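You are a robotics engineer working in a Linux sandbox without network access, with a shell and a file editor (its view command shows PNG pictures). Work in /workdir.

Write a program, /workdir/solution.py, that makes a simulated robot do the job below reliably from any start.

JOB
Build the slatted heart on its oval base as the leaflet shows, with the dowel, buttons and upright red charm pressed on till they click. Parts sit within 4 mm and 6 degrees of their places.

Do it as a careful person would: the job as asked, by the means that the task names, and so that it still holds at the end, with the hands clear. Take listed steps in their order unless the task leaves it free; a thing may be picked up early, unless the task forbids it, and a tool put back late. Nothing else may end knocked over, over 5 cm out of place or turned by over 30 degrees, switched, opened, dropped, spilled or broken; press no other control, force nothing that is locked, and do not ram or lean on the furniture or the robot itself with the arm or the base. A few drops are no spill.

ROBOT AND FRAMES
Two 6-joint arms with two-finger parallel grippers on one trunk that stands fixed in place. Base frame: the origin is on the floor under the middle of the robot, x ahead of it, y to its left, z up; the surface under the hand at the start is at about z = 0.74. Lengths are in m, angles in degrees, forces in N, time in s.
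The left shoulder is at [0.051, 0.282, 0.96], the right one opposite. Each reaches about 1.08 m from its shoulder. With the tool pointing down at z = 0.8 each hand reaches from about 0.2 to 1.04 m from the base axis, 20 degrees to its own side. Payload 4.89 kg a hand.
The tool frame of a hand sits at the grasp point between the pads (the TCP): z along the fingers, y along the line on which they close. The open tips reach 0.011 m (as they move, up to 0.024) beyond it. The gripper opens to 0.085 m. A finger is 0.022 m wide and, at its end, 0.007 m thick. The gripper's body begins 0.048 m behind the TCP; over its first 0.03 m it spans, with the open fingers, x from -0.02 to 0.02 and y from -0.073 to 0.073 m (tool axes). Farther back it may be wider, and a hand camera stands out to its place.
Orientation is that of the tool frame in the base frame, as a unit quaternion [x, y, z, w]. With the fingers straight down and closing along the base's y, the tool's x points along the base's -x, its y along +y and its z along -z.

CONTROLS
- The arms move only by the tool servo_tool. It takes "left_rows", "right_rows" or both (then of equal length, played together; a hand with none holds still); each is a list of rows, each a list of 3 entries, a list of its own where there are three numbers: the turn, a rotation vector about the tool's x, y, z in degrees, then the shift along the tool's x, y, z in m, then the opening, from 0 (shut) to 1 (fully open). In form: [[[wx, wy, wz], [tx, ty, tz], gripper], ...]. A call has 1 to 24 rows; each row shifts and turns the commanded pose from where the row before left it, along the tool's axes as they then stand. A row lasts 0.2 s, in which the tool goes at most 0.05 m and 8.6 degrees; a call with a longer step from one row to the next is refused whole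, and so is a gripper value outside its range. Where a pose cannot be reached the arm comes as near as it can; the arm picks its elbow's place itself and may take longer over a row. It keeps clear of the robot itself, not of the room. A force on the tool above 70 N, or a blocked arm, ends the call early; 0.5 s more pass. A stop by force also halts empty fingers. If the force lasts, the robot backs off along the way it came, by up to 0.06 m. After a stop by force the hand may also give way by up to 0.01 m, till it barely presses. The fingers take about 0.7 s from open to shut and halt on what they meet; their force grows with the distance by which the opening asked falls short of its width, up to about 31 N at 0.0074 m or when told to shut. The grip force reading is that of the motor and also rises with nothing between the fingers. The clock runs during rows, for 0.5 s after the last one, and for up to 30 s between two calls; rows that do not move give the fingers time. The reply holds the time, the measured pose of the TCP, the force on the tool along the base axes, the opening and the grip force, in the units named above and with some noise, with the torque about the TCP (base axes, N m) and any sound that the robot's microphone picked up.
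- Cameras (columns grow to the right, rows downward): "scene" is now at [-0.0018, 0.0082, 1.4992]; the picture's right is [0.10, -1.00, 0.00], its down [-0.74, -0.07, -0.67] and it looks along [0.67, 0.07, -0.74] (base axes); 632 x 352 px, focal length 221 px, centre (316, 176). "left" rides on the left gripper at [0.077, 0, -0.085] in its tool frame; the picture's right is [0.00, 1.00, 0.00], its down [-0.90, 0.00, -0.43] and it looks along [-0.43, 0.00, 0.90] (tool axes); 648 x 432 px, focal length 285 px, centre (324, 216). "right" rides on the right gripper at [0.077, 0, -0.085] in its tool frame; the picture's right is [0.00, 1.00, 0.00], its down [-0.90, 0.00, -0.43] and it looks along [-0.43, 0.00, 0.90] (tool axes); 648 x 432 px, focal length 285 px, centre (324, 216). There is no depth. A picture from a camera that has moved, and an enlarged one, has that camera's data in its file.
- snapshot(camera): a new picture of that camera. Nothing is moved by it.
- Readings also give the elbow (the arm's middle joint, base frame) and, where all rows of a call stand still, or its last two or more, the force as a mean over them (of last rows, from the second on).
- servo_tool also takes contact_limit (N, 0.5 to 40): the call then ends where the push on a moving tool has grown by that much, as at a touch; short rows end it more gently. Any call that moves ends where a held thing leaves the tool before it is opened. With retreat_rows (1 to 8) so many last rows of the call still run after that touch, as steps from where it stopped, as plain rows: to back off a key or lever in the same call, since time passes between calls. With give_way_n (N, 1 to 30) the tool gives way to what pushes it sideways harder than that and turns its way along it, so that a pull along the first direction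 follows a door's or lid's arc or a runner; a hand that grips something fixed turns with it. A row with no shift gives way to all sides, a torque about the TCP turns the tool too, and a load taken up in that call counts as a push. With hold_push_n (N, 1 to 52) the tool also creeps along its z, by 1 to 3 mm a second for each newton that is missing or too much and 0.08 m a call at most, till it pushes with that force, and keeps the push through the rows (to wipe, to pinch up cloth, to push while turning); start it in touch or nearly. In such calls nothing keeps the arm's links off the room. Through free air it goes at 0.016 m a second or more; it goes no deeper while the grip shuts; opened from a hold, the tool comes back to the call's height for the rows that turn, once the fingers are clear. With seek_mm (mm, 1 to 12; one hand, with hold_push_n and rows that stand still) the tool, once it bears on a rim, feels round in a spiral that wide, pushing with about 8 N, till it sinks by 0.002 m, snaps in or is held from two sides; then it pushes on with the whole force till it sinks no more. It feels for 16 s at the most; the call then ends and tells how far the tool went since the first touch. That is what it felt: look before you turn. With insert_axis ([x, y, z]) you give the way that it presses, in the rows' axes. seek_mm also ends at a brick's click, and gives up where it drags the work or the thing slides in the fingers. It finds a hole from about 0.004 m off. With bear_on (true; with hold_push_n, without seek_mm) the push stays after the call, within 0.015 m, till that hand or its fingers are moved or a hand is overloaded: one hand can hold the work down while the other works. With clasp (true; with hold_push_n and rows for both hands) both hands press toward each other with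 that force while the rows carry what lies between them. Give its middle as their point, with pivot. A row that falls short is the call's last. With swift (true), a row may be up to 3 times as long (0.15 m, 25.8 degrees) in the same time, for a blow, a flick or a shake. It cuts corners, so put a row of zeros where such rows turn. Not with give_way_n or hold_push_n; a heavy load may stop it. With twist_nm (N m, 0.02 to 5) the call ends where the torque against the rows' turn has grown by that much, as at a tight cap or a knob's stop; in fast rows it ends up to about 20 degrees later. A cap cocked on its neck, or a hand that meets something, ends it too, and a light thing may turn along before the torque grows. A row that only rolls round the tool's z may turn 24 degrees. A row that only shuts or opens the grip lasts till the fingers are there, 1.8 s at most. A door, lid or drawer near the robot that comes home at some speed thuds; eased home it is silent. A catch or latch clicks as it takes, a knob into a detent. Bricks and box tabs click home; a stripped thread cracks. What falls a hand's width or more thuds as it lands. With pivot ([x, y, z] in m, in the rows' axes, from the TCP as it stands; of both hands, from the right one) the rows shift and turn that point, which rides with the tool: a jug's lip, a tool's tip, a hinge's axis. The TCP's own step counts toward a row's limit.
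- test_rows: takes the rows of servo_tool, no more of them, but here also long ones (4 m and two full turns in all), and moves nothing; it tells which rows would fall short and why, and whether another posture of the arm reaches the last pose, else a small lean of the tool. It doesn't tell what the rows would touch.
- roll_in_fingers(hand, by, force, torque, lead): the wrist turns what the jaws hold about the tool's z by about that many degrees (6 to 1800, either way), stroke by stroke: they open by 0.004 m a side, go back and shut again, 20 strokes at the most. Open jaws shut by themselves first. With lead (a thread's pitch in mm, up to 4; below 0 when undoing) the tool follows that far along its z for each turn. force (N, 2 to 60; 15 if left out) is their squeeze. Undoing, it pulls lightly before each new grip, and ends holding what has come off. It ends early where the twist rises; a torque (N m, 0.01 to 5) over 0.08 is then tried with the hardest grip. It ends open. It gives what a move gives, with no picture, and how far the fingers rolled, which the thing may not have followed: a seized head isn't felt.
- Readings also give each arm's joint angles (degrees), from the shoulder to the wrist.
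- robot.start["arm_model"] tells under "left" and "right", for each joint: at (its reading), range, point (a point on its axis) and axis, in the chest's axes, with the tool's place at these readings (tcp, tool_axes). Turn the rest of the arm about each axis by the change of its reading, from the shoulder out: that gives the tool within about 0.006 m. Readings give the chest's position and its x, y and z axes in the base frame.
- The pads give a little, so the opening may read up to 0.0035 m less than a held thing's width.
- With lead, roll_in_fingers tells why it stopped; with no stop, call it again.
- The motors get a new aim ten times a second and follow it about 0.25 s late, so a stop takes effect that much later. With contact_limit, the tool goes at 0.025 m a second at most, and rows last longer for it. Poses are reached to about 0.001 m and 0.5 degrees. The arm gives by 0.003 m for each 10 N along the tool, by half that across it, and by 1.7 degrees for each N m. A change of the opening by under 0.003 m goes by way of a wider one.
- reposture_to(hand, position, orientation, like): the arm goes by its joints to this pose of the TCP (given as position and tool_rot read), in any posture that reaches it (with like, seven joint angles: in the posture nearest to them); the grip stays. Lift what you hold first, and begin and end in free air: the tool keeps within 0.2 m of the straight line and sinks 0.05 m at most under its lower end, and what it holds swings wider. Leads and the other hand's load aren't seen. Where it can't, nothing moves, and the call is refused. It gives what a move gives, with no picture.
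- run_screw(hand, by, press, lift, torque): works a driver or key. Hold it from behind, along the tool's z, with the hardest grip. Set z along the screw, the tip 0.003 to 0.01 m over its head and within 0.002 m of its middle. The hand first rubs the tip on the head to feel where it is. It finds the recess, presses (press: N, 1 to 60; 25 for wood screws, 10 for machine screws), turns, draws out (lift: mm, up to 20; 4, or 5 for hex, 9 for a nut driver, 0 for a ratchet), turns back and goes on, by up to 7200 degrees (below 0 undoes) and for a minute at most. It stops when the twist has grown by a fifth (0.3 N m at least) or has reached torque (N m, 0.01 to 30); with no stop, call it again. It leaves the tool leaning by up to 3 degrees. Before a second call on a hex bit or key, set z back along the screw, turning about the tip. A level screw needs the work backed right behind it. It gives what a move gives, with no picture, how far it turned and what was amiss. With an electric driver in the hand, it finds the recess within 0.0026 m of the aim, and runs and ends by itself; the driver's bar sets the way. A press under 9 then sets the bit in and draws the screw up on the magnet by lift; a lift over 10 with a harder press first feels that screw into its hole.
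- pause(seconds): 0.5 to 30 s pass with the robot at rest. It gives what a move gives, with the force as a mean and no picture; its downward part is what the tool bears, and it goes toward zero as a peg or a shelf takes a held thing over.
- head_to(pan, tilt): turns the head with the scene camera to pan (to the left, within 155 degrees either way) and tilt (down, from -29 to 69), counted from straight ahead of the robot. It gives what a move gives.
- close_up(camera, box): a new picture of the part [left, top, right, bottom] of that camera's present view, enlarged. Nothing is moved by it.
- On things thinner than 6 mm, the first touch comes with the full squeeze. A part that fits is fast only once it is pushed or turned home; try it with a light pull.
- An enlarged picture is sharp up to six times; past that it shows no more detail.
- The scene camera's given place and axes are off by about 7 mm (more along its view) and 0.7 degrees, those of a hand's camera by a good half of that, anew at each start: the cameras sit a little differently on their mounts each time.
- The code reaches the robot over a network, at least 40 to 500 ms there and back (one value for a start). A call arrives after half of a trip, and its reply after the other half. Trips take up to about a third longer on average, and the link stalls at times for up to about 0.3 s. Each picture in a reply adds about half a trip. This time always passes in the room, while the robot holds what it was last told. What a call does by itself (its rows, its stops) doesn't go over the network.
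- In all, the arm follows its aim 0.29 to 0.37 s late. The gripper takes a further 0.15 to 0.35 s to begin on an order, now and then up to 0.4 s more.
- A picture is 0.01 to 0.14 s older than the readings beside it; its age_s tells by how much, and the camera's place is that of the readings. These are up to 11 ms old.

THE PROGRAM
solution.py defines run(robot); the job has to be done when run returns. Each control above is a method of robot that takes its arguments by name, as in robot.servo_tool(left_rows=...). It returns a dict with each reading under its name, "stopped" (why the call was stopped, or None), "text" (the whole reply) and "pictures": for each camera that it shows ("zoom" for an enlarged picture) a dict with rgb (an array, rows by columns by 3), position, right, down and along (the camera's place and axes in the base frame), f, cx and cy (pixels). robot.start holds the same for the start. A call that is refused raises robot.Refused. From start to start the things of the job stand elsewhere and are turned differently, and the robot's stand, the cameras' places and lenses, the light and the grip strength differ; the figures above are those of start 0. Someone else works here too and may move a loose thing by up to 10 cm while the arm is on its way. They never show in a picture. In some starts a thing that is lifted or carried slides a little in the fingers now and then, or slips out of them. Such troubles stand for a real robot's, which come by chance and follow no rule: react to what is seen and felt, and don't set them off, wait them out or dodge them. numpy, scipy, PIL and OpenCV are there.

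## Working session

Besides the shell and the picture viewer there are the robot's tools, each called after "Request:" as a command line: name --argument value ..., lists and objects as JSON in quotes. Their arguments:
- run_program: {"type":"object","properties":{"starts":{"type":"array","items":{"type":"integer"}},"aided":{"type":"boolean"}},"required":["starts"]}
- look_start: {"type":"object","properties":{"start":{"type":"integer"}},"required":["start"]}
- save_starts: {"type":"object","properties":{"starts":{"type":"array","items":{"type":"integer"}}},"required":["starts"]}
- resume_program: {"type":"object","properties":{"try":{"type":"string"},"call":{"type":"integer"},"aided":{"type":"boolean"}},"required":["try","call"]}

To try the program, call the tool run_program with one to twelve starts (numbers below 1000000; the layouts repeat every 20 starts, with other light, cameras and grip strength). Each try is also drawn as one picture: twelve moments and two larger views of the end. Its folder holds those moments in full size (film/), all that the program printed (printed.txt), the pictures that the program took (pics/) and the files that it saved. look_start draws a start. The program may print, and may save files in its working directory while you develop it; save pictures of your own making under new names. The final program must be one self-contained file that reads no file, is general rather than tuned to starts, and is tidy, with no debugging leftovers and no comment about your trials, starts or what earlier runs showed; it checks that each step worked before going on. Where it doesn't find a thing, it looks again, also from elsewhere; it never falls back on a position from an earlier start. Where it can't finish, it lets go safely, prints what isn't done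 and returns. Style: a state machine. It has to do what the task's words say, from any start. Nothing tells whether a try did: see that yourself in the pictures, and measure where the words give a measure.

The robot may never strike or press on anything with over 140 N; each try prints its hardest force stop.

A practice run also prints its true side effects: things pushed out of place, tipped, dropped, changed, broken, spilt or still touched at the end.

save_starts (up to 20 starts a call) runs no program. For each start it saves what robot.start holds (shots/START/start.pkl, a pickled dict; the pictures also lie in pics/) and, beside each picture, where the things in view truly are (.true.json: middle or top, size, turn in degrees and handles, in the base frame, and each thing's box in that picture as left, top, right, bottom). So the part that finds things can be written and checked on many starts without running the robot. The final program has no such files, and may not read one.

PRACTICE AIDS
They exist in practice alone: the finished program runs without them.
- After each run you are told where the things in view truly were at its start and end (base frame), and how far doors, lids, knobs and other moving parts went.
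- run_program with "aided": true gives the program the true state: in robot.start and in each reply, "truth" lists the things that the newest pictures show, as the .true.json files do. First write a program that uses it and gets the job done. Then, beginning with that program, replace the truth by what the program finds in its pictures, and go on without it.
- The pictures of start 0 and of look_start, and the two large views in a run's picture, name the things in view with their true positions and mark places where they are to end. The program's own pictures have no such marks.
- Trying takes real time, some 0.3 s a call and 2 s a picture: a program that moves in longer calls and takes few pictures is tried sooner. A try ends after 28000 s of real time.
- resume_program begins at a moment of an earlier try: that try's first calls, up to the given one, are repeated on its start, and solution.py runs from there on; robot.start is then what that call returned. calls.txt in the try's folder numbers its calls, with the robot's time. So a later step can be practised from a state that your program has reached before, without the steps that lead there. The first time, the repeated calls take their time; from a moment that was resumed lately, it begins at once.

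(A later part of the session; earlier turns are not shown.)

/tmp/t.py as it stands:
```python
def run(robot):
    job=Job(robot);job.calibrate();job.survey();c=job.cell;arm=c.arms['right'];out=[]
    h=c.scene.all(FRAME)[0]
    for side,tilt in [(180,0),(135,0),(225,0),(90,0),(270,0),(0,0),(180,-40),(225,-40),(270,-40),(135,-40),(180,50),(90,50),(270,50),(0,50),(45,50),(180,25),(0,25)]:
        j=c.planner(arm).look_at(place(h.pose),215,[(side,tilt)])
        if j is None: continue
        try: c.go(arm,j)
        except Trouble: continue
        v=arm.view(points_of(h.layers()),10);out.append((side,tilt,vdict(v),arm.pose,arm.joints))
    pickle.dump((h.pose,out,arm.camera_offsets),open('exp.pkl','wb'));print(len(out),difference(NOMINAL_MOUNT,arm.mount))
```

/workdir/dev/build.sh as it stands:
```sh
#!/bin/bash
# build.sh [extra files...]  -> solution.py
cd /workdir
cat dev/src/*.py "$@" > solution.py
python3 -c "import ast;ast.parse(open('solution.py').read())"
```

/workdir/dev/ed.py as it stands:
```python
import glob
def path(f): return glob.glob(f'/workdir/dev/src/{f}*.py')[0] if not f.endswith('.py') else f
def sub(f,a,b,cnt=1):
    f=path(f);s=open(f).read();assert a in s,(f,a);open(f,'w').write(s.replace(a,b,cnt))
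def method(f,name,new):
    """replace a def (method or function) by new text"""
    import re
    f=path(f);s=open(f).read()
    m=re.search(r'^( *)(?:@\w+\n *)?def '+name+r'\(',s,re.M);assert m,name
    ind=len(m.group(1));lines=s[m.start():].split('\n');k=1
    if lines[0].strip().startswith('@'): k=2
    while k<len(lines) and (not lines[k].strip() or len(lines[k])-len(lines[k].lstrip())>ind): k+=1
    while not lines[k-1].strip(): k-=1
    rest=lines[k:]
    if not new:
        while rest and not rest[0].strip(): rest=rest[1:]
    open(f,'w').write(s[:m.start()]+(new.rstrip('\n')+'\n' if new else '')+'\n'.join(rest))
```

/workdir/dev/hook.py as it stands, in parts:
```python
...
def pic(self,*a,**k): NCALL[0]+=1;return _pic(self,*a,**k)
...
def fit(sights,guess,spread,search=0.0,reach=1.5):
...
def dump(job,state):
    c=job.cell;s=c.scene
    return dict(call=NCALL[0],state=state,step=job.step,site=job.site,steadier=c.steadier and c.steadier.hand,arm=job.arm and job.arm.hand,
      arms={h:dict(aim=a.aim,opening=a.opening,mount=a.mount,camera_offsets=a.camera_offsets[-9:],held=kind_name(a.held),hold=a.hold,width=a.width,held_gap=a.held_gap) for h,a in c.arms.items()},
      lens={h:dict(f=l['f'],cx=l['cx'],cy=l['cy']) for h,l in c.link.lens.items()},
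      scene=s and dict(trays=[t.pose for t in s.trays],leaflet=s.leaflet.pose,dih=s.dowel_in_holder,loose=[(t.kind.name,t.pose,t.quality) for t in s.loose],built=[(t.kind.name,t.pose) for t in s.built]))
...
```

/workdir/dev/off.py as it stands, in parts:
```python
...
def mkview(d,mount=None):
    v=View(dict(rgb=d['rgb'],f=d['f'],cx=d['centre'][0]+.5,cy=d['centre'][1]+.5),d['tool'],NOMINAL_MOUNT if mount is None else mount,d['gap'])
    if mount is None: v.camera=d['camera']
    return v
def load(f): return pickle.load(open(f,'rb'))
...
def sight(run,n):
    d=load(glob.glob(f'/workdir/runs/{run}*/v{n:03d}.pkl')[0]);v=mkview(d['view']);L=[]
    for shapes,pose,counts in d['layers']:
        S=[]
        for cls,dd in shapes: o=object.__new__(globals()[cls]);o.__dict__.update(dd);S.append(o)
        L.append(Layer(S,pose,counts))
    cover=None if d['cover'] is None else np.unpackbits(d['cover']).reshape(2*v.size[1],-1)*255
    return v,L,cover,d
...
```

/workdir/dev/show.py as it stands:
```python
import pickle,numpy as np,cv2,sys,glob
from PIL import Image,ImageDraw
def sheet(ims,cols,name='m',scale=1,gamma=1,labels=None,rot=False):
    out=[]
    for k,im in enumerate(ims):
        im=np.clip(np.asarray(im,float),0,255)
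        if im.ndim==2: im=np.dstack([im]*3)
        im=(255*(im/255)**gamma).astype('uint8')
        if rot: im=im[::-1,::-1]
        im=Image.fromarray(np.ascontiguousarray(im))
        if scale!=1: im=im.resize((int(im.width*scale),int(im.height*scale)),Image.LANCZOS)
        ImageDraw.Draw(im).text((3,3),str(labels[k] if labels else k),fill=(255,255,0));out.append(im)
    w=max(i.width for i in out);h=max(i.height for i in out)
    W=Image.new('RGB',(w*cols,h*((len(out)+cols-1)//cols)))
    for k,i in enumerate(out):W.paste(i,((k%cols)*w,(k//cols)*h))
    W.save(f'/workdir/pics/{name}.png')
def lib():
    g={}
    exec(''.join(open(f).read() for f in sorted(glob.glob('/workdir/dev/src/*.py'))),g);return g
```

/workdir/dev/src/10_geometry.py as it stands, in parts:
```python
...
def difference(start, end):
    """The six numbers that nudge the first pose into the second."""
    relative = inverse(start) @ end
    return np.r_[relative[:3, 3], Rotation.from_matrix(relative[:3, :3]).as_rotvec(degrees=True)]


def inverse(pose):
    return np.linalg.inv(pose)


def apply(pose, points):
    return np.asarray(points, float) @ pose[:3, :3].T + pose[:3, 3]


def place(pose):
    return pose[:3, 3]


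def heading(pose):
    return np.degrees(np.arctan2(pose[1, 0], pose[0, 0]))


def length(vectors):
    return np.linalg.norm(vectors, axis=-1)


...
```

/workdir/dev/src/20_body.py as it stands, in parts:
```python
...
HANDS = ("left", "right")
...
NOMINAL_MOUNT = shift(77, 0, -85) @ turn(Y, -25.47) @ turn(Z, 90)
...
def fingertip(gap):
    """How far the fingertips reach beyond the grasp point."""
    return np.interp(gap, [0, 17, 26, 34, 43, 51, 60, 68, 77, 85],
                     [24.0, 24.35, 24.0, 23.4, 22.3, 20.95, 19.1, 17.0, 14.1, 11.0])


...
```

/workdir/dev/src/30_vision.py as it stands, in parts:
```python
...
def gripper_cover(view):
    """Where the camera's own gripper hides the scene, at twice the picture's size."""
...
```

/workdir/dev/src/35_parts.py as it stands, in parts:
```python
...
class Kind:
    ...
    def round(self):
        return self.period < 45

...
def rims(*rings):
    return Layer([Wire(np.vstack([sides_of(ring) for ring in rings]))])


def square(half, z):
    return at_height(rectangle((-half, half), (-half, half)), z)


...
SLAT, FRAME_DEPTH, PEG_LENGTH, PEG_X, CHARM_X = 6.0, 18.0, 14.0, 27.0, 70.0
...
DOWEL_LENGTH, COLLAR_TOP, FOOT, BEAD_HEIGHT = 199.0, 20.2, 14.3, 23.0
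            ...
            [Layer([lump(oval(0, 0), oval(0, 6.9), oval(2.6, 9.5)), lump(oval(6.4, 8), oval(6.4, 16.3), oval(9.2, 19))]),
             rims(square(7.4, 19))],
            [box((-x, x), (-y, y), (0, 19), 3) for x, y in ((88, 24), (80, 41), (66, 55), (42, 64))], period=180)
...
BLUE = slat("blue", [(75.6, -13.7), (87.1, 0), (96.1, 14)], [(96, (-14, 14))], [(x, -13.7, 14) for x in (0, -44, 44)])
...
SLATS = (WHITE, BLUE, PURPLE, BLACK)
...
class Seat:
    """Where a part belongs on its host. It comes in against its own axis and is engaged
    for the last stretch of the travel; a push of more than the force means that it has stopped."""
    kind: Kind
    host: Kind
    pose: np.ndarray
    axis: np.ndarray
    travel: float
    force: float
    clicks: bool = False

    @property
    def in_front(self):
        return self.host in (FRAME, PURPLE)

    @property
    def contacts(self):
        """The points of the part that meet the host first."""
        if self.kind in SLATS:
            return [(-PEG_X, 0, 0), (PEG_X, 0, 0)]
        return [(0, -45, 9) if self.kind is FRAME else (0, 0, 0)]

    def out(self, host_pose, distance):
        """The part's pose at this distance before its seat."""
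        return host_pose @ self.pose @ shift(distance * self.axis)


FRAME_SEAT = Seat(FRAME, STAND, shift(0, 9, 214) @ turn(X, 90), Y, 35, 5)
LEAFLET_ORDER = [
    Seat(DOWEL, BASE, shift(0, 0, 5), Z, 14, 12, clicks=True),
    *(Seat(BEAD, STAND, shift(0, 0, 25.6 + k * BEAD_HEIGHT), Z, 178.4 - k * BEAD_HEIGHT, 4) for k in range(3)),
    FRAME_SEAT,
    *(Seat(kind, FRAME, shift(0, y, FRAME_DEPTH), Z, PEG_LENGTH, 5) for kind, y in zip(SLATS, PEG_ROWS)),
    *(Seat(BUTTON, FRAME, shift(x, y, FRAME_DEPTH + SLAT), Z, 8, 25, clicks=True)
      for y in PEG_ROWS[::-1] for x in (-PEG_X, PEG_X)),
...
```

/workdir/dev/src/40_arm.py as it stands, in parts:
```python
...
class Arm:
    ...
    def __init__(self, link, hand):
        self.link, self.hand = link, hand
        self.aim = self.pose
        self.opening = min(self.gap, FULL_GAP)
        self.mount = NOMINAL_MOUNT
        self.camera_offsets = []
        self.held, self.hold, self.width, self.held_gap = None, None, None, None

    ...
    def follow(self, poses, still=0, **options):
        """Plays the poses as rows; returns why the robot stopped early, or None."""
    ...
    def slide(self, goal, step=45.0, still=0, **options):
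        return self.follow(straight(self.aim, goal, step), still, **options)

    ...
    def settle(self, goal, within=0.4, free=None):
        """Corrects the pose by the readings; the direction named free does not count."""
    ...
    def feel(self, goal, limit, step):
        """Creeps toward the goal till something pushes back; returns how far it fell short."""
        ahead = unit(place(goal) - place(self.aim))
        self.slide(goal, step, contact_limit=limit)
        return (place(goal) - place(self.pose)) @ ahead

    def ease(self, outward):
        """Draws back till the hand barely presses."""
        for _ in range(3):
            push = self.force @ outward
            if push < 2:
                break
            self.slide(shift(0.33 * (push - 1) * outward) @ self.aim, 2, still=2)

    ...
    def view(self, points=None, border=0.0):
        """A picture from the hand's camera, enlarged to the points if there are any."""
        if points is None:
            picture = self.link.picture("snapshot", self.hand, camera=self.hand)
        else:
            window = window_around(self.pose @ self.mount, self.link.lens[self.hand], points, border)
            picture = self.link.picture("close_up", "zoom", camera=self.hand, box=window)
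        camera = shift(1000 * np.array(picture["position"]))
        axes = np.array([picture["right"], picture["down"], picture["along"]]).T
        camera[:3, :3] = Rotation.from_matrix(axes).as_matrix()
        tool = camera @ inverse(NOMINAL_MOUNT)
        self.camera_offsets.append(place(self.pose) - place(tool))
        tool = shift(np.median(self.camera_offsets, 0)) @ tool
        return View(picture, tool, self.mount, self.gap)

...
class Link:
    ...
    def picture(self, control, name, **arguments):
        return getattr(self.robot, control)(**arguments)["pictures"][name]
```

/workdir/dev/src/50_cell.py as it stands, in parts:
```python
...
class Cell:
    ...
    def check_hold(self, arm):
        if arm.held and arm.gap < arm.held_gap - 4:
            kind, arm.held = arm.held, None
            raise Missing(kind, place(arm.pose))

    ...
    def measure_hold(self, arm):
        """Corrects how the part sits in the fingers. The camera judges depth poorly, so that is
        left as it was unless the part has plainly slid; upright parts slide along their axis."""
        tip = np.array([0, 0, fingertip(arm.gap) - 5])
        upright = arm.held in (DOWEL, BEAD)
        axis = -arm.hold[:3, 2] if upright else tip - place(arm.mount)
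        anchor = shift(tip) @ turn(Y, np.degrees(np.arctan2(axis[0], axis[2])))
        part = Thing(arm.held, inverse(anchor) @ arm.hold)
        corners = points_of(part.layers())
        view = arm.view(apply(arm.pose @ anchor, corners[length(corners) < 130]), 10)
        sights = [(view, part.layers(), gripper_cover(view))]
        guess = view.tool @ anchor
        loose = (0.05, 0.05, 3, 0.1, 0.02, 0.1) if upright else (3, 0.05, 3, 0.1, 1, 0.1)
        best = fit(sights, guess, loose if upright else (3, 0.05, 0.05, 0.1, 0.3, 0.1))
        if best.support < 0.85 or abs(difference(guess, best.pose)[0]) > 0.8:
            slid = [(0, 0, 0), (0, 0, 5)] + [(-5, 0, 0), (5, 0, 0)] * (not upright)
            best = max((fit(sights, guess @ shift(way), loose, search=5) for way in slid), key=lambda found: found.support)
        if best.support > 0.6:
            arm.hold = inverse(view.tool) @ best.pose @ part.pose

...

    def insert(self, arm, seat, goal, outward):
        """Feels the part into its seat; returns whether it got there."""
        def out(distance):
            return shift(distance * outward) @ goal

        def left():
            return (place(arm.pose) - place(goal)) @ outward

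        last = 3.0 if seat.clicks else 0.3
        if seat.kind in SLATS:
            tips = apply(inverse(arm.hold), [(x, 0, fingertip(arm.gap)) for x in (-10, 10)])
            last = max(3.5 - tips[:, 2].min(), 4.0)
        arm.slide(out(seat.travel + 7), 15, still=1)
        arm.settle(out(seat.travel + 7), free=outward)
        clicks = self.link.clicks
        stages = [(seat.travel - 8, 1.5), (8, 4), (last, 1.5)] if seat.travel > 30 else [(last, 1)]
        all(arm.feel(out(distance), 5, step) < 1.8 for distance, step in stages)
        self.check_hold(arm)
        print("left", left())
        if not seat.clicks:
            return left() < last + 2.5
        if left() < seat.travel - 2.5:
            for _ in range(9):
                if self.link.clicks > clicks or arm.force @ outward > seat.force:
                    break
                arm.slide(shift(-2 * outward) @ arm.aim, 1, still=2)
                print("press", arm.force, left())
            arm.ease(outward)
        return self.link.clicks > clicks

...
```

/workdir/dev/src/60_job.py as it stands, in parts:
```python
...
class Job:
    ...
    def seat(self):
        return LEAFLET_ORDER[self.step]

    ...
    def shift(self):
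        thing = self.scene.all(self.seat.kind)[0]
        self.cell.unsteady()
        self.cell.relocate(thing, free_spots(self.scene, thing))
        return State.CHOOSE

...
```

```bash
cd /workdir; sed -i "s/arm=c.arms\['right'\]/arm=c.arms['left']/; s/h=c.scene.all(FRAME)\[0\]/h=c.scene.all(BLUE)[0]/" /tmp/t.py; dev/build.sh dev/hook.py /tmp/t.py; cat > /tmp/a.py <<'EOF'
exec(open('dev/off.py').read())
for s in range(24,60):
    d=load(f'shots/{s}/start.pkl');row=[]
    for h in HANDS:
        P=shift(1000*np.array(d[h+'_position']));P[:3,:3]=Rotation.from_quat(d[h+'_tool_rot']).as_matrix();pic=d['pictures'][h]
        row.append(apply(inverse(P),1000*np.array(pic['position']))-(77,0,-85))
    if length(row[1])>.6 or not .7<row[0][2]<1.9: print(s,*row)
EOF
python3 /tmp/a.py
```

```text
32 [ 0.7 -1.7  1.6] [-0.3 -0.5 -0.3]
45 [-1.4 -1.2  1.7] [-0.6  0.1  0. ]
51 [0.2  1.05 1.9 ] [ 0.2   0.38 -0.  ]
53 [-1.1 -0.8  1.2] [-0.6  0.1 -0.1]
```

Request:
run_program --starts '[7]'

```text
start 7: the program ran to its end; ended at 104 s after 59 calls; force stops 0; side effects: none; picture: runs/032_start7/film.png
truly, at the start (base frame, m): oval base middle [0.797, 0.008, 0.749], turned -176.0 degrees; large bead middle [0.674, -0.273, 0.757], turned -79.0 degrees; large bead middle [0.822, -0.4, 0.752], turned -173.0 degrees; large bead middle [0.55, 0.013, 0.752], turned -62.0 degrees; batten frame middle [0.712, -0.157, 0.761], turned 83.0 degrees; white slat middle [0.799, 0.335, 0.756], turned -94.0 degrees; blue slat middle [0.664, 0.345, 0.756], turned -94.0 degrees; purple slat middle [0.725, 0.34, 0.76], turned -94.0 degrees; black slat middle [0.594, 0.35, 0.756], turned -94.0 degrees; square dowel middle [0.8, -0.34, 0.844], turned -90.0 degrees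; wooden button middle [0.598, 0.061, 0.747], turned -158.0 degrees; wooden button middle [0.701, -0.485, 0.747], turned -125.0 degrees; wooden button middle [0.718, -0.4, 0.747], turned 162.0 degrees; wooden button middle [0.662, 0.037, 0.747], turned 153.0 degrees; wooden button middle [0.664, -0.008, 0.747], turned 0.0 degrees; wooden button middle [0.649, -0.231, 0.752], turned 27.0 degrees
truly, at the end (base frame, m): oval base middle [0.797, 0.008, 0.749], turned -176.0 degrees; large bead middle [0.674, -0.273, 0.757], turned -79.0 degrees; large bead middle [0.822, -0.4, 0.752], turned -173.0 degrees; large bead middle [0.55, 0.013, 0.752], turned -62.0 degrees; batten frame middle [0.712, -0.157, 0.761], turned 83.0 degrees; white slat middle [0.799, 0.335, 0.756], turned -94.0 degrees; blue slat middle [0.664, 0.345, 0.756], turned -94.0 degrees; purple slat middle [0.725, 0.34, 0.76], turned -94.0 degrees; black slat middle [0.594, 0.35, 0.756], turned -94.0 degrees; square dowel middle [0.8, -0.34, 0.844], turned -90.0 degrees; wooden button middle [0.598, 0.061, 0.747], turned -158.0 degrees; wooden button middle [0.701, -0.485, 0.747], turned -125.0 degrees; wooden button middle [0.718, -0.4, 0.747], turned 162.0 degrees; wooden button middle [0.662, 0.037, 0.747], turned 153.0 degrees; wooden button middle [0.664, -0.008, 0.747], turned 0.0 degrees; wooden button middle [0.649, -0.231, 0.752], turned 27.0 degrees
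== calibrate step 0 #0 t0.0 cpu1
== survey step 0 #24 t29.1 cpu2
12 [0.1  3.91 1.52 0.2  0.11 0.02]
```

```bash
cd /workdir; cat > /tmp/a.py <<'EOF'
exec(open('dev/off.py').read())
from scipy.optimize import least_squares
p0,out,offs=load(f'runs/032_start7/exp.pkl');o=np.array(offs[-len(out):])
A=np.vstack([np.c_[np.eye(3),pose[:3,:3]] for *_,pose,j in out]);x=np.linalg.lstsq(A,o.ravel(),rcond=None)[0];print(x);print(o.T);print((o.ravel()-A@x).reshape(-1,3).T)
R=[]
for side,tilt,d,pose,j in out:
    v=mkview(d);c=gripper_cover(v)
    r=fit([(v,BLUE.layers,c)],p0,(8,8,.01,.01,.01,4),search=10)
    r=fit([(v,BLUE.layers,c)],r.pose,(8,8,8,.01,.01,4),reach=2)
    m=place(r.pose);R.append((v,m,r.support))
    print(side,tilt,'s%.2f'%r.support,m.round(2),'yaw %.2f'%heading(r.pose),'pose-tool',difference(v.tool,pose).round(2))
def res(x): return np.array([apply(inverse(v.camera),m)+x[3:6]-apply(inverse(v.camera),x[:3]) for v,m,_ in R]).ravel()
o=least_squares(res,np.r_[R[0][1],0,0,0]);print(o.x,'\n',o.fun.reshape(-1,3).T.round(1))
EOF
python3 /tmp/a.py
```

```text
[-1.3  -1.25  1.26  0.18  0.15 -0.3 ]
[[-1.5  -1.37 -1.5  -0.94 -1.49 -1.91 -1.64 -1.33 -1.31 -1.41 -1.33 -1.4 ]
 [-1.27 -1.28 -1.2  -1.2  -1.43 -1.04 -0.94 -1.49 -0.74 -1.11 -1.48 -1.34]
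 [ 1.31  1.91  1.5   1.79  1.36  1.62  1.22  1.03  1.29  1.73  1.61  1.73]]
[[-0.02 -0.05  0.04  0.2  -0.03 -0.28  0.    0.12  0.11  0.05 -0.06 -0.07]
 [-0.17 -0.27  0.07 -0.12 -0.    0.05  0.44  0.1   0.17  0.03 -0.04 -0.24]
 [-0.25  0.34 -0.06  0.23 -0.2   0.25 -0.15 -0.35 -0.09  0.14  0.02  0.12]]
180 0 s0.72 [664.1  345.23 753.95] yaw -94.30 pose-tool [-0.26  0.04  0.23  0.12  0.07 -0.07]
135 0 s0.75 [664.3  345.12 753.17] yaw -94.24 pose-tool [-0.13  0.13 -0.32 -0.01 -0.11  0.02]
225 0 s0.87 [664.2  345.34 753.6 ] yaw -94.31 pose-tool [-0.08  0.03  0.04  0.1  -0.02  0.02]
90 0 s1.00 [664.03 344.89 753.03] yaw -94.24 pose-tool [ 0.07  0.57 -0.21 -0.05 -0.08  0.04]
270 0 s1.00 [664.14 345.58 753.32] yaw -94.27 pose-tool [ 0.16 -0.02  0.18 -0.02  0.12 -0.1 ]
180 -40 s0.89 [666.3  344.14 752.04] yaw -94.47 pose-tool [ 0.28  0.22 -0.28  0.2   0.07 -0.03]
225 -40 s0.88 [665.85 345.38 752.23] yaw -94.47 pose-tool [ 0.1   0.29  0.34 -0.02  0.16 -0.1 ]
270 -40 s1.00 [664.11 345.33 753.76] yaw -94.35 pose-tool [ 0.48 -0.18  0.22 -0.11  0.12 -0.03]
135 -40 s0.88 [666.03 344.3  751.61] yaw -94.30 pose-tool [ 0.31  0.5   0.02  0.09  0.   -0.03]
270 50 s0.95 [664.11 343.33 751.  ] yaw -94.33 pose-tool [ 0.1  -0.09 -0.24 -0.02  0.1  -0.02]
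45 50 s0.87 [665.33 347.29 751.34] yaw -94.30 pose-tool [ 0.02  0.28 -0.08 -0.07 -0.08 -0.04]
180 25 s0.92 [664.44 345.36 753.29] yaw -94.21 pose-tool [-0.02 -0.07 -0.17  0.11  0.03  0.05]
[664.47 345.07 753.96   0.07   0.49  -1.41] 
 [[ 0.2 -0.   0.4 -0.4  0.4 -0.9 -0.7  0.4  0.6  0.4 -0.9  0.4]
 [ 0.2  0.   0.3  0.3  0.7 -0.5 -0.6  0.4 -1.   0.1 -0.4  0.5]
 [-1.6 -0.8 -1.1 -0.5 -0.6  1.1  0.4 -1.1  1.1  2.   1.9 -0.7]]
```

```bash
cd /workdir; cat > /tmp/a.py <<'EOF'
exec(open('dev/off.py').read())
S=[sight(r,n) for r,n in(('027_start9',6),('027_start9',9),('027_start9',12),('027_start9',15),('026_start9',8),('026_start9',11),('027_start20',6),('027_start20',9))]
for half in(6.8,7.0,7.2):
  for z in(17.5,18,18.5):
    row=[]
    for v,L,c,d in S:
        r=fit([(v,[rims(square(half,z))],c)],d['guess'],(1,1,.01,.01,.01,.01),reach=1.2);dd=apply(inverse(v.tool),place(r.pose))-apply(inverse(v.tool),place(d['guess']))
        row.append('%.2f(%4.1f %4.1f)'%(r.support,dd[0]*1.41,dd[1]))
    print(half,z,*row)
EOF
python3 /tmp/a.py
```

```text
6.8 17.5 0.60(-0.5  0.5) 0.52(-0.7  0.4) 0.59(-0.7 -0.5) 0.52(-0.7 -0.5) 0.59(-0.6  0.4) 0.53(-0.6  0.4) 0.64( 0.3  0.5) 0.49( 0.4 -0.4)
6.8 18 0.60(-0.0  0.5) 0.55(-0.2  0.4) 0.59(-0.2 -0.5) 0.53(-0.3 -0.5) 0.60(-0.2  0.4) 0.59(-0.2  0.4) 0.63( 0.7  0.5) 0.47(-0.2 -0.4)
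6.8 18.5 0.61( 0.4  0.5) 0.61( 0.2  0.4) 0.59( 0.2 -0.5) 0.55( 0.2 -0.5) 0.61( 0.2  0.4) 0.60( 0.2  0.5) 0.55(-0.1  0.6) 0.49( 0.3 -0.3)
7.0 17.5 0.65(-0.7  0.3) 0.55(-0.9  0.4) 0.70(-0.9 -0.3) 0.61(-0.9 -0.4) 0.64(-0.8  0.3) 0.55(-0.8  0.4) 0.53( 0.1  0.3) 0.59( 0.2 -0.4)
7.0 18 0.66(-0.2  0.3) 0.55(-0.4  0.3) 0.71(-0.4 -0.3) 0.60(-0.5 -0.4) 0.63(-0.4  0.3) 0.55(-0.4  0.4) 0.59( 0.5  0.3) 0.53( 0.7 -0.4)
7.0 18.5 0.66( 0.2  0.3) 0.57(-0.0  0.3) 0.72(-0.0 -0.3) 0.58(-0.0 -0.5) 0.66( 0.0  0.2) 0.56( 0.0  0.4) 0.61( 0.9  0.3) 0.63(-0.4 -0.4)
7.2 17.5 0.79(-0.9  0.2) 0.74(-1.1  0.2) 0.84(-1.1 -0.1) 0.75(-1.2 -0.4) 0.77(-1.0  0.1) 0.75(-1.1  0.2) 0.62(-0.2  0.1) 0.60(-0.0 -0.8)
7.2 18 0.77(-0.4  0.1) 0.71(-0.7  0.2) 0.83(-0.6 -0.1) 0.75(-0.7 -0.4) 0.79(-0.6  0.0) 0.84(-0.7  0.1) 0.56( 0.3  0.1) 0.74( 0.4 -0.8)
7.2 18.5 0.79( 0.0  0.1) 0.76(-0.2  0.1) 0.82(-0.2 -0.1) 0.76(-0.3 -0.4) 0.83(-0.1  0.0) 0.85(-0.2  0.1) 0.56( 0.7  0.1) 0.66(-0.2 -0.8)
```

```bash
cd /workdir; cat > /tmp/e.py <<'EOF'
import sys;sys.path.insert(0,'dev')
from ed import *
sub('40','        self.camera_offsets = []\n','')
sub('40','''        camera = shift(1000 * np.array(picture["position"]))
        axes = np.array([picture["right"], picture["down"], picture["along"]]).T
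        camera[:3, :3] = Rotation.from_matrix(axes).as_matrix()
        tool = camera @ inverse(NOMINAL_MOUNT)
        self.camera_offsets.append(place(self.pose) - place(tool))
        tool = shift(np.median(self.camera_offsets, 0)) @ tool
''','''        axes = np.array([picture["right"], picture["down"], picture["along"]]).T
        tool = self.pose
        tool[:3, :3] = Rotation.from_matrix(axes).as_matrix() @ NOMINAL_MOUNT[:3, :3].T
''')
sub('dev/hook.py','camera_offsets=a.camera_offsets[-9:],','')
sub('35','rims(square(7.4, 19))','rims(square(7.25, 18.5))')
sub('40','    def ease(self','''    def seek(self, ahead, force):
        """Bears on what is ahead, feels round for the way in and pushes on till it goes no farther."""
        self.follow([], still=3, hold_push_n=force, seek_mm=3, insert_axis=(ahead @ self.aim[:3, :3]).tolist())

    def ease(self''')
sub('50','''        loose = (0.05, 0.05, 3, 0.1, 0.02, 0.1) if upright else (3, 0.05, 3, 0.1, 1, 0.1)
        best = fit(sights, guess, loose if upright else (3, 0.05, 0.05, 0.1, 0.3, 0.1))
        if best.support < 0.85 or abs(difference(guess, best.pose)[0]) > 0.8:
            slid = [(0, 0, 0), (0, 0, 5)] + [(-5, 0, 0), (5, 0, 0)] * (not upright)
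            best = max((fit(sights, guess @ shift(way), loose, search=5) for way in slid), key=lambda found: found.support)
''','''        best = fit(sights, guess, (0.05, 0.5, 3, 0.1, 0.02, 0.1) if upright else (3, 0.5, 0.05, 0.1, 0.3, 0.1))
        slid = abs(difference(guess, best.pose)[0]) > 0.8
        if slid or best.support < 0.85:
            loose = max((fit(sights, guess @ shift(way), (3, 0.5, 3, 0.1, 1, 0.1), search=5)
                         for way in ((0, 0, 0), (0, 0, 5), (-5, 0, 0), (5, 0, 0))), key=lambda found: found.support)
            best = loose if slid or loose.support > best.support + 0.1 else best
''')
method('50','insert','''    def insert(self, arm, seat, goal, outward):
        """Feels the part into its seat; returns whether it got there."""
        def left():
            return (place(arm.pose) - place(goal)) @ outward

        def advance(to, step):
            return left() < to + 1 or arm.feel(shift((to - left()) * outward) @ arm.aim, 5, step) < 1.8

        last = 3.0 if seat.clicks else 0.3
        if seat.kind in SLATS:
            tips = apply(inverse(arm.hold), [(x, 0, fingertip(arm.gap)) for x in (-10, 10)])
            last = max(3.5 - tips[:, 2].min(), 4.0)
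        before = shift((seat.travel + 7) * outward) @ goal
        arm.slide(before, 15, still=1)
        arm.settle(before, free=outward)
        clicks = self.link.clicks
        if not advance(max(seat.travel - 8, last), 1) or seat.clicks:
            print("stopped", left())
            arm.seek(-outward, seat.force)
            print("sought", left(), arm.force, self.link.last.get(f"the {arm.hand} tool went since the first touch"))
            arm.ease(outward)
        self.check_hold(arm)
        if seat.clicks:
            return self.link.clicks > clicks
        if left() < seat.travel - 5 and advance(8, 4):
            advance(last, 1.5)
        print("left", left())
        return left() < last + 2.5
''')
sub('35','Z, 14, 12, clicks','Z, 14, 10, clicks')
sub('35','178.4 - k * BEAD_HEIGHT, 4)','178.4 - k * BEAD_HEIGHT, 8)')
sub('35','Y, 35, 5)','Y, 35, 8)')
sub('35','Z, PEG_LENGTH, 5)','Z, PEG_LENGTH, 8)')
sub('35','Z, 8, 25, clicks','Z, 8, 14, clicks',2)
sub('35','for the last stretch of the travel; a push of more than the force means that it has stopped."""','for the last stretch of the travel; the force is the push that it takes to get there."""')
EOF
python3 /tmp/e.py; dev/build.sh dev/hook.py
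```

```text
(no output)
```

Request:
run_program --starts '[20,9]'

```text
start 20: the program ran to its end; ended at 507 s after 248 calls; force stops 0; side effects: sh frame is still touched; picture: runs/033_start20/film.png
truly, at the start (base frame, m): oval base middle [0.709, 0.045, 0.749], turned 173.0 degrees; large bead middle [0.658, -0.363, 0.757], turned -70.0 degrees; large bead middle [0.863, -0.278, 0.752], turned 15.0 degrees; large bead middle [0.517, -0.05, 0.752], turned 122.0 degrees; batten frame middle [0.715, -0.169, 0.761], turned 73.0 degrees; white slat middle [0.766, 0.333, 0.756], turned -95.0 degrees; blue slat middle [0.631, 0.345, 0.756], turned -95.0 degrees; purple slat middle [0.692, 0.339, 0.76], turned -95.0 degrees; black slat middle [0.561, 0.351, 0.756], turned -95.0 degrees; square dowel middle [0.8, -0.34, 0.844], turned -90.0 degrees; wooden button middle [0.864, -0.043, 0.747], turned 93.0 degrees; wooden button middle [0.56, -0.322, 0.752], turned -54.0 degrees; wooden button middle [0.948, -0.344, 0.747], turned -29.0 degrees; wooden button middle [0.826, -0.219, 0.752], turned -159.0 degrees; wooden button middle [0.589, -0.014, 0.747], turned -173.0 degrees; wooden button middle [0.605, -0.143, 0.752], turned 151.0 degrees
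truly, at the end (base frame, m): oval base middle [0.609, 0.09, 0.749], turned 91.0 degrees; large bead middle [0.609, 0.09, 0.8], turned 111.0 degrees; large bead middle [0.609, 0.089, 0.823], turned 105.0 degrees; large bead middle [0.609, 0.09, 0.777], turned 121.0 degrees; batten frame middle [0.602, 0.092, 1.026], turned -90.0 degrees; white slat middle [0.766, 0.333, 0.756], turned -95.0 degrees; blue slat middle [0.631, 0.345, 0.756], turned -95.0 degrees; purple slat middle [0.692, 0.339, 0.76], turned -95.0 degrees; black slat middle [0.561, 0.351, 0.756], turned -95.0 degrees; square dowel middle [0.609, 0.09, 0.844], turned -89.0 degrees; wooden button middle [0.864, -0.043, 0.747], turned 93.0 degrees; wooden button middle [0.948, -0.344, 0.747], turned -29.0 degrees; wooden button middle [0.826, -0.219, 0.752], turned -159.0 degrees; wooden button middle [0.642, -0.223, 0.752], turned 173.0 degrees; wooden button middle [0.605, -0.143, 0.752], turned 151.0 degrees; red heart charm middle [0.726, -0.313, 0.751], turned -41.0 degrees
 91.1 1016.3]
  fit40 #227 measure_host s0.00 d [ 0. -0.  0.  0. -0. -0.] at [608.8  89.1 740. ]
Could not put it in its place: the base with its dowel is not where it was.
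== recover step 4 #227 t442.1 cpu26
== choose step 4 #230 t452.0 cpu28
== mount step 4 #230 t452.0 cpu28
  fit41 #233 measure_hold s0.83 d [-0.02 -0.01  0.02 -0.01  0.05 -0.04] at [ 610.2   91.  1016.7]
  fit42 #233 measure_hold s0.84 d [ 0.37 -0.05  0.96 -0.01  0.42 -0.02] at [ 611.2   91.  1016.9]
  fit43 #233 measure_hold s0.85 d [ 0.38 -0.05 -4.02 -0.01  0.43 -0.02] at [ 611.2   91.  1016.9]
  fit44 #233 measure_hold s0.84 d [ 5.35 -0.05  0.94 -0.01  0.39 -0.02] at [ 611.2   91.  1016.9]
  fit45 #233 measure_hold s0.85 d [-4.62 -0.05  0.97 -0.01  0.44 -0.02] at [ 611.2   91.  1016.9]
  fit46 #234 measure_host s0.00 d [ 0. -0.  0.  0. -0. -0.] at [608.8  89.1 740. ]
Could not put it in its place: the base with its dowel is not where it was.
== recover step 4 #234 t463.1 cpu28
== choose step 4 #237 t473.2 cpu30
== mount step 4 #237 t473.2 cpu30
  fit47 #240 measure_hold s0.80 d [-0.01 -0.01  0.01 -0.01  0.11 -0.04] at [ 610.5   92.2 1016. ]
  fit48 #240 measure_hold s0.86 d [ 0.39 -0.05  1.   -0.01  0.41 -0.01] at [ 611.5   92.2 1016.3]
  fit49 #240 measure_hold s0.86 d [ 0.4  -0.05 -3.98 -0.01  0.43 -0.01] at [ 611.6   92.2 1016.3]
  fit50 #240 measure_hold s0.85 d [ 5.37 -0.05  0.98 -0.01  0.39 -0.01] at [ 611.5   92.2 1016.3]
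  fit51 #240 measure_hold s0.86 d [-4.6  -0.05  1.01 -0.01  0.43 -0.01] at [ 611.6   92.2 1016.2]
  fit52 #241 measure_host s0.00 d [ 0. -0.  0.  0. -0. -0.] at [608.8  89.1 740. ]
Could not put it in its place: the base with its dowel is not where it was.
== recover step 4 #241 t484.3 cpu31
== choose step 4 #244 t494.4 cpu32
== mount step 4 #244 t494.4 cpu32
  fit53 #247 measure_hold s0.79 d [ 0.    0.03  0.01 -0.    0.07 -0.05] at [ 609.3   92.  1015.3]
  fit54 #247 measure_hold s0.87 d [ 0.43 -0.01  1.04 -0.    0.37 -0.01] at [ 610.4   91.9 1015.6]
  fit55 #247 measure_hold s0.88 d [ 0.44 -0.01 -3.94 -0.    0.38 -0.01] at [ 610.4   91.9 1015.6]
  fit56 #247 measure_hold s0.86 d [ 5.42 -0.01  1.03 -0.    0.35 -0.01] at [ 610.4   91.9 1015.6]
  fit57 #247 measure_hold s0.87 d [-4.57 -0.01  1.05 -0.    0.37 -0.01] at [ 610.4   91.9 1015.6]
  fit58 #248 measure_host s0.00 d [ 0. -0.  0.  0. -0. -0.] at [608.8  89.1 740. ]
Could not put it in its place: the base with its dowel is not where it was.
== give_up step 4 #248 t505.2 cpu33
END step 4 calls 248 t 505.2

start 9: the program ran to its end; ended at 813 s after 465 calls; force stops 0; side effects: sh frame is still touched; sh purple is still touched; sh button5 is still touched; picture: runs/033_start9/film.png
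truly, at the start (base frame, m): oval base middle [0.723, 0.022, 0.749], turned 78.0 degrees; large bead middle [0.614, -0.239, 0.757], turned -67.0 degrees; large bead middle [0.68, -0.337, 0.757], turned -100.0 degrees; large bead middle [0.548, -0.106, 0.752], turned -9.0 degrees; batten frame middle [0.525, 0.056, 0.756], turned -104.0 degrees; white slat middle [0.714, 0.296, 0.756], turned -95.0 degrees; blue slat middle [0.579, 0.309, 0.756], turned -95.0 degrees; purple slat middle [0.639, 0.303, 0.76], turned -95.0 degrees; black slat middle [0.509, 0.315, 0.756], turned -95.0 degrees; square dowel middle [0.75, -0.39, 0.844], turned -90.0 degrees; wooden button middle [0.722, -0.212, 0.752], turned -34.0 degrees; wooden button middle [0.764, -0.14, 0.747], turned 175.0 degrees; wooden button middle [0.633, -0.121, 0.747], turned -104.0 degrees; wooden button middle [0.852, -0.248, 0.747], turned -121.0 degrees; wooden button middle [0.529, -0.195, 0.752], turned 135.0 degrees; wooden button middle [0.69, -0.412, 0.752], turned 164.0 degrees
truly, at the end (base frame, m): oval base middle [0.559, 0.057, 0.751], turned 86.0 degrees; large bead middle [0.56, 0.056, 0.801], turned -62.0 degrees; large bead middle [0.56, 0.057, 0.824], turned -95.0 degrees; large bead middle [0.559, 0.057, 0.778], turned -20.0 degrees; batten frame middle [0.557, 0.056, 0.955], turned -93.0 degrees; white slat middle [0.546, 0.057, 0.876], turned -93.0 degrees; blue slat middle [0.548, 0.057, 0.928], turned -92.0 degrees; purple slat middle [0.547, 0.056, 0.967], turned -92.0 degrees; black slat middle [0.554, 0.056, 1.018], turned -93.0 degrees; square dowel middle [0.561, 0.057, 0.846], turned -2.0 degrees; wooden button middle [0.722, -0.212, 0.752], turned -34.0 degrees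; wooden button middle [0.545, 0.084, 1.012], turned -93.0 degrees; wooden button middle [0.764, -0.14, 0.747], turned 175.0 degrees; wooden button middle [0.633, -0.121, 0.747], turned -104.0 degrees; wooden button middle [0.852, -0.248, 0.747], turned -121.0 degrees; wooden button middle [0.49, 0.085, 0.97], turned 87.0 degrees
5.6 952.3]
   #429 t760.5 r n13 p [517.4  83.9 966.5] F [0.3, 0.6, 0.7] g 0.0154    | o [567.9  55.8 957.2]
stopped 3.1861937666487554
   #430 t763.0 r n3 p [524.1  84.7 967.7] F [-1.6, -1.0, 1.1] g 0.0149  STOP row 3 (  it sank and bears again, or is held from two sides; the com | o [570.5  55.9 957.7]
sought -3.433215214140432 [-6.92  0.5   1.57] [0.0035, 0.0007, 0.0008]
  fit83 #434 measure_hold s0.99 d [-0.08  0.01 -0.01 -0.    0.03  0.  ] at [492.3  85.2 966.7]
  fit84 #435 measure_host s0.80 d [-0.93  0.01 -0.18 -0.44 -0.21 -0.27] at [567.2  56.5 952.3]
  fit85 #436 measure_host s0.61 d [ 0.62  0.11  0.   -0.    0.   -0.  ] at [567.2  55.9 952.4]
   #438 t772.8 r n12 p [516.8  84.3 966.9] F [-0.7, 0.7, 1.5] g 0.0149    | o [567.7  55.9 957.3]
stopped 4.235903287551262
   #439 t775.5 r n3 p [524.6  84.8 968. ] F [-2.0, 0.0, 0.2] g 0.0149  STOP row 3 (  it sank and bears again, or is held from two sides; the com | o [571.1  56.2 958.1]
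sought -3.481301273742369 [-6.79  0.53  1.55] [0.0041, 0.0007, 0.0007]
  fit86 #443 measure_hold s0.99 d [-0.01  0.01 -0.01 -0.    0.04  0.  ] at [493.4  86.3 968.2]
  fit87 #444 measure_host s0.82 d [-0.24  0.11  0.06 -0.27 -0.07  0.08] at [567.1  56.1 952.6]
  fit88 #445 measure_host s0.70 d [ 0.51  0.05  0.    0.    0.   -0.  ] at [567.1  55.6 952.6]
   #449 t787.5 r n12 p [518.2  83.7 967.9] F [-0.3, 1.2, -1.1] g 0.0149    | o [567.2  55.9 957.1]
stopped 2.9111952192228676
   #450 t790.1 r n3 p [524.2  85.  968.2] F [-2.3, 0.9, 0.0] g 0.0149  STOP row 3 (  it sank and bears again, or is held from two sides; the com | o [570.8  56.1 958. ]
sought -3.0154070595945694 [-6.92  1.   -0.49] [0.0033, 0.0007, 0.0002]
  fit89 #454 measure_hold s0.99 d [ 0.   -0.01 -0.   -0.    0.02  0.  ] at [494.7  85.4 968.6]
  fit90 #455 measure_host s0.80 d [-0.01 -0.29  0.03 -0.13 -0.05  0.09] at [567.1  55.6 952.3]
  fit91 #456 measure_host s0.70 d [ 0.7   0.18  0.    0.    0.   -0.  ] at [567.1  54.9 952.5]
   #462 t804.6 r n13 p [514.1  84.6 965.7] F [-1.1, 0.8, -0.3] g 0.0149  STOP row 13   | o [568.1  55.4 957.3]
stopped 6.930916834758495
   #463 t809.8 r n3 p [525.2  84.9 968.1] F [-2.5, -0.4, 0.2] g 0.0149  STOP row 3 (  it sank and bears again, or is held from two sides; the com | o [571.4  55.4 958.4]
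sought -4.003451419944931 [-8.07  0.14  1.16] [0.01, 0.0001, 0.0019]
Could not put it in its place: the button does not go on.
== recover step 11 #465 t813.3 cpu53
== give_up step 11 #465 t813.3 cpu53
END step 11 calls 465 t 813.3
```

```bash
cd /workdir; python3 - <<'EOF'
import sys;sys.path.insert(0,'dev')
from ed import *
sub('dev/hook.py','LOG=[];','''import builtins
_log=open('log.txt','w')
def print(*a):
    builtins.print(*a,file=_log,flush=True)
    if str(a[0])[:3] in('Cou','END','Not','!!!'): builtins.print(*[str(x)[:150] for x in a])
LOG=[];''')
EOF
grep -v "^truly" runs/033_start9/printed.txt | awk '/== choose step 8/{p=1} p' | cut -c1-140 | sed 's/| o \[/|[/; s/  */ /g' | head -75
```

```text
== choose step 8 #316 t551.4 cpu28
== fetch step 8 #316 t551.4 cpu28
 fit56 #319 locate s0.89 d [0.55 0.5 0. 0. 0. 0.8 ] at [502.3 316. 753. ]
 #323 t566.7 l n12 p [514.3 367.5 770.9] F [-0.2, 0.3, 0.5] g 0.0638 |[565.1 56. 956.8]
== mount step 8 #326 t570.9 cpu29
 fit57 #329 measure_hold s0.84 d [-0.51 0.08 0.01 0.06 0.18 0.08] at [ 491.1 109.2 1017.8]
 fit58 #329 measure_hold s0.82 d [-0.46 0.05 0.24 0.05 0.17 0.08] at [ 491.3 109.1 1017.8]
 fit59 #329 measure_hold s0.70 d [-1.3 -0. -3.43 0.03 0.48 0.04] at [ 491.8 107.7 1017.7]
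 fit60 #329 measure_hold s0.83 d [4.52 0.05 0.22 0.06 0.19 0.08] at [ 491.3 109.1 1017.8]
 fit61 #329 measure_hold s0.82 d [-5.45 0.05 0.25 0.05 0.16 0.07] at [ 491.3 109.1 1017.8]
 fit62 #330 measure_host s0.72 d [ 0.6 -0.57 -0.27 0.55 -0.9 0.56] at [566.1 56.5 952.7]
 fit63 #331 measure_host s0.92 d [ 0.11 0.79 -0. -0. 0. -0. ] at [566.1 56.4 953.5]
 #334 t586.4 l n14 p [ 524.7 110.1 1017.4] F [-0.1, -0.4, -0.3] g 0.0528 |[565.1 56.1 956.8]
left 6.316524196906744
 #340 t596.8 l n10 p [ 518.1 57. 1006.7] F [0.3, -0.6, 0.1] g 0.0 |[565.1 56. 956.8]
== check step 8 #342 t600.4 cpu31
 fit64 #343 seated s0.87 d [ 0.71 -0.69 0.58 -1.62 0.51 -0. ] at [ 547.2 56. 1009.1]
The black slat is in place.
== choose step 9 #343 t600.4 cpu31
== fetch step 9 #343 t600.4 cpu37
 fit65 #345 locate s0.99 d [-0.22 0.88 0. 0. 0. 0. ] at [463.5 -78.9 740. ]
 #349 t617.0 l n7 p [461.8 -74.8 765.4] F [0.1, 0.7, 0.0] g 0.0267 |[565.1 56. 956.8]
== mount step 9 #352 t621.1 cpu37
 fit66 #354 measure_hold s1.00 d [-0.56 -0.01 -0.01 -0. 0.04 0. ] at [ 488.1 86.6 1005.2]
 fit67 #355 measure_host s0.83 d [ 0.48 -0.61 0.01 -0.41 -0.49 0.07] at [566.1 55.9 952.9]
 fit68 #356 measure_host s0.87 d [-0.01 0.85 0. 0. 0. 0. ] at [566.1 55.9 953.7]
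 #360 t634.0 l n12 p [ 515.3 85.1 1005.4] F [0.5, 0.4, 1.2] g 0.0158 |[565.1 56. 956.8]
stopped 2.517595122825757
 #361 t637.4 l n3 p [ 527.2 85.2 1007.3] F [-1.2, 0.6, 1.0] g 0.0158 snap STOP row 3 ( it sank and bears again, or is held from two sid
sought -9.374642407172473 [-7.16 0.78 1.08] [0.0097, 0.0003, 0.0019]
== check step 9 #365 t642.9 cpu38
 fit69 #366 seated s1.00 d [-0.09 0.76 -6.22 0.46 -1.41 -0. ] at [ 549.1 83.6 1010.8]
The button is in place.
== choose step 10 #366 t642.9 cpu38
== fetch step 10 #366 t642.9 cpu43
 #377 t672.0 l n9 p [566.8 56.2 957.3] F [0.2, -0.1, -0.2] g 0.0822 |[ 381.4 -400.5 1190.9]
 fit70 #383 locate s0.92 d [0.21 1.74 0. 0. 0. 0. ] at [ 619.5 -496.2 740. ]
 #388 t688.2 r n7 p [ 619.7 -496.2 765.4] F [-0.6, 0.6, -0.6] g 0.0276 |[566.9 55.9 957.5]
== mount step 10 #391 t692.4 cpu44
 fit71 #394 measure_hold s0.99 d [-0.29 -0.01 -0.01 0. 0.08 -0. ] at [ 484.4 29.1 1012.4]
 fit72 #395 measure_host s0.80 d [-0.16 -1.12 -1.62 0.86 -0.16 -0.09] at [565.2 55.5 952.9]
 fit73 #396 measure_host s0.68 d [-0.11 0.42 0. -0. 0. -0. ] at [565.2 55.6 953.3]
 #402 t710.1 r n12 p [ 511.5 30.3 1008.7] F [-0.4, -0.2, -0.2] g 0.0151 |[567. 55.8 957.5]
stopped 2.846619963599086
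 #403 t713.9 r n3 p [ 525.7 30.1 1011.5] F [-1.0, -0.3, 0.0] g 0.0151 snap STOP row 3 ( it sank and bears again, or is held from two si
sought -11.395669928553158 [-6.86 -0.53 1.43] [0.0103, -0.0002, 0.0028]
== check step 10 #407 t719.2 cpu45
 fit74 #408 seated s1.00 d [-0.38 1.18 -7.14 0.81 1.02 -0. ] at [ 546.7 29.4 1010.6]
The button is in place.
== choose step 11 #408 t719.2 cpu45
== fetch step 11 #408 t719.2 cpu50
 fit75 #411 locate s0.86 d [ 0.27 0.17 0. 0. 0. -0. ] at [ 529.1 -195. 745. ]
 #418 t741.8 r n7 p [ 529.6 -195.4 770.5] F [0.1, 0.3, -0.4] g 0.0276 |[571.2 56. 958. ]
== mount step 11 #421 t746.3 cpu51
 fit76 #424 measure_hold s0.99 d [-1.32 -0.03 -0.02 -0. 0.13 0. ] at [490.5 84.9 965.7]
 fit77 #424 measure_hold s1.00 d [-1.3 -0.02 -1.19 -0. -0.26 0. ] at [489.6 85.1 965.1]
 fit78 #424 measure_hold s0.99 d [-1.3 -0.02 -6.13 -0. -0.16 0. ] at [489.6 85.1 965.1]
 fit79 #424 measure_hold s1.00 d [ 3.7 -0.02 -1.18 -0. -0.23 0. ] at [489.6 85.1 965.1]
 fit80 #424 measure_hold s1.00 d [-6.3 -0.02 -1.19 -0. -0.25 0. ] at [489.6 85.1 965.1]
 fit81 #425 measure_host s0.79 d [-0.34 -0.9 -1.8 -3.19 -0.11 -0.02] at [567. 55.9 952.4]
 fit82 #426 measure_host s0.65 d [ 0.28 -0.1 0. -0. 0. 0. ] at [567. 55.6 952.3]
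 #429 t760.5 r n13 p [517.4 83.9 966.5] F [0.3, 0.6, 0.7] g 0.0154 |[567.9 55.8 957.2]
stopped 3.1861937666487554
 #430 t763.0 r n3 p [524.1 84.7 967.7] F [-1.6, -1.0, 1.1] g 0.0149 STOP row 3 ( it sank and bears again, or is held from two sides; th
sought -3.433215214140432 [-6.92 0.5 1.57] [0.0035, 0.0007, 0.0008]
 fit83 #434 measure_hold s0.99 d [-0.08 0.01 -0.01 -0. 0.03 0. ] at [492.3 85.2 966.7]
 fit84 #435 measure_host s0.80 d [-0.93 0.01 -0.18 -0.44 -0.21 -0.27] at [567.2 56.5 952.3]
 fit85 #436 measure_host s0.61 d [ 0.62 0.11 0. -0. 0. -0. ] at [567.2 55.9 952.4]
 #438 t772.8 r n12 p [516.8 84.3 966.9] F [-0.7, 0.7, 1.5] g 0.0149 |[567.7 55.9 957.3]
stopped 4.235903287551262
 #439 t775.5 r n3 p [524.6 84.8 968. ] F [-2.0, 0.0, 0.2] g 0.0149 STOP row 3 ( it sank and bears again, or is held from two sides; the
sought -3.481301273742369 [-6.79 0.53 1.55] [0.0041, 0.0007, 0.0007]
 fit86 #443 measure_hold s0.99 d [-0.01 0.01 -0.01 -0. 0.04 0. ] at [493.4 86.3 968.2]
 fit87 #444 measure_host s0.82 d [-0.24 0.11 0.06 -0.27 -0.07 0.08] at [567.1 56.1 952.6]
 fit88 #445 measure_host s0.70 d [ 0.51 0.05 0. 0. 0. -0. ] at [567.1 55.6 952.6]
```

View /workdir/runs/033_start9/film.png

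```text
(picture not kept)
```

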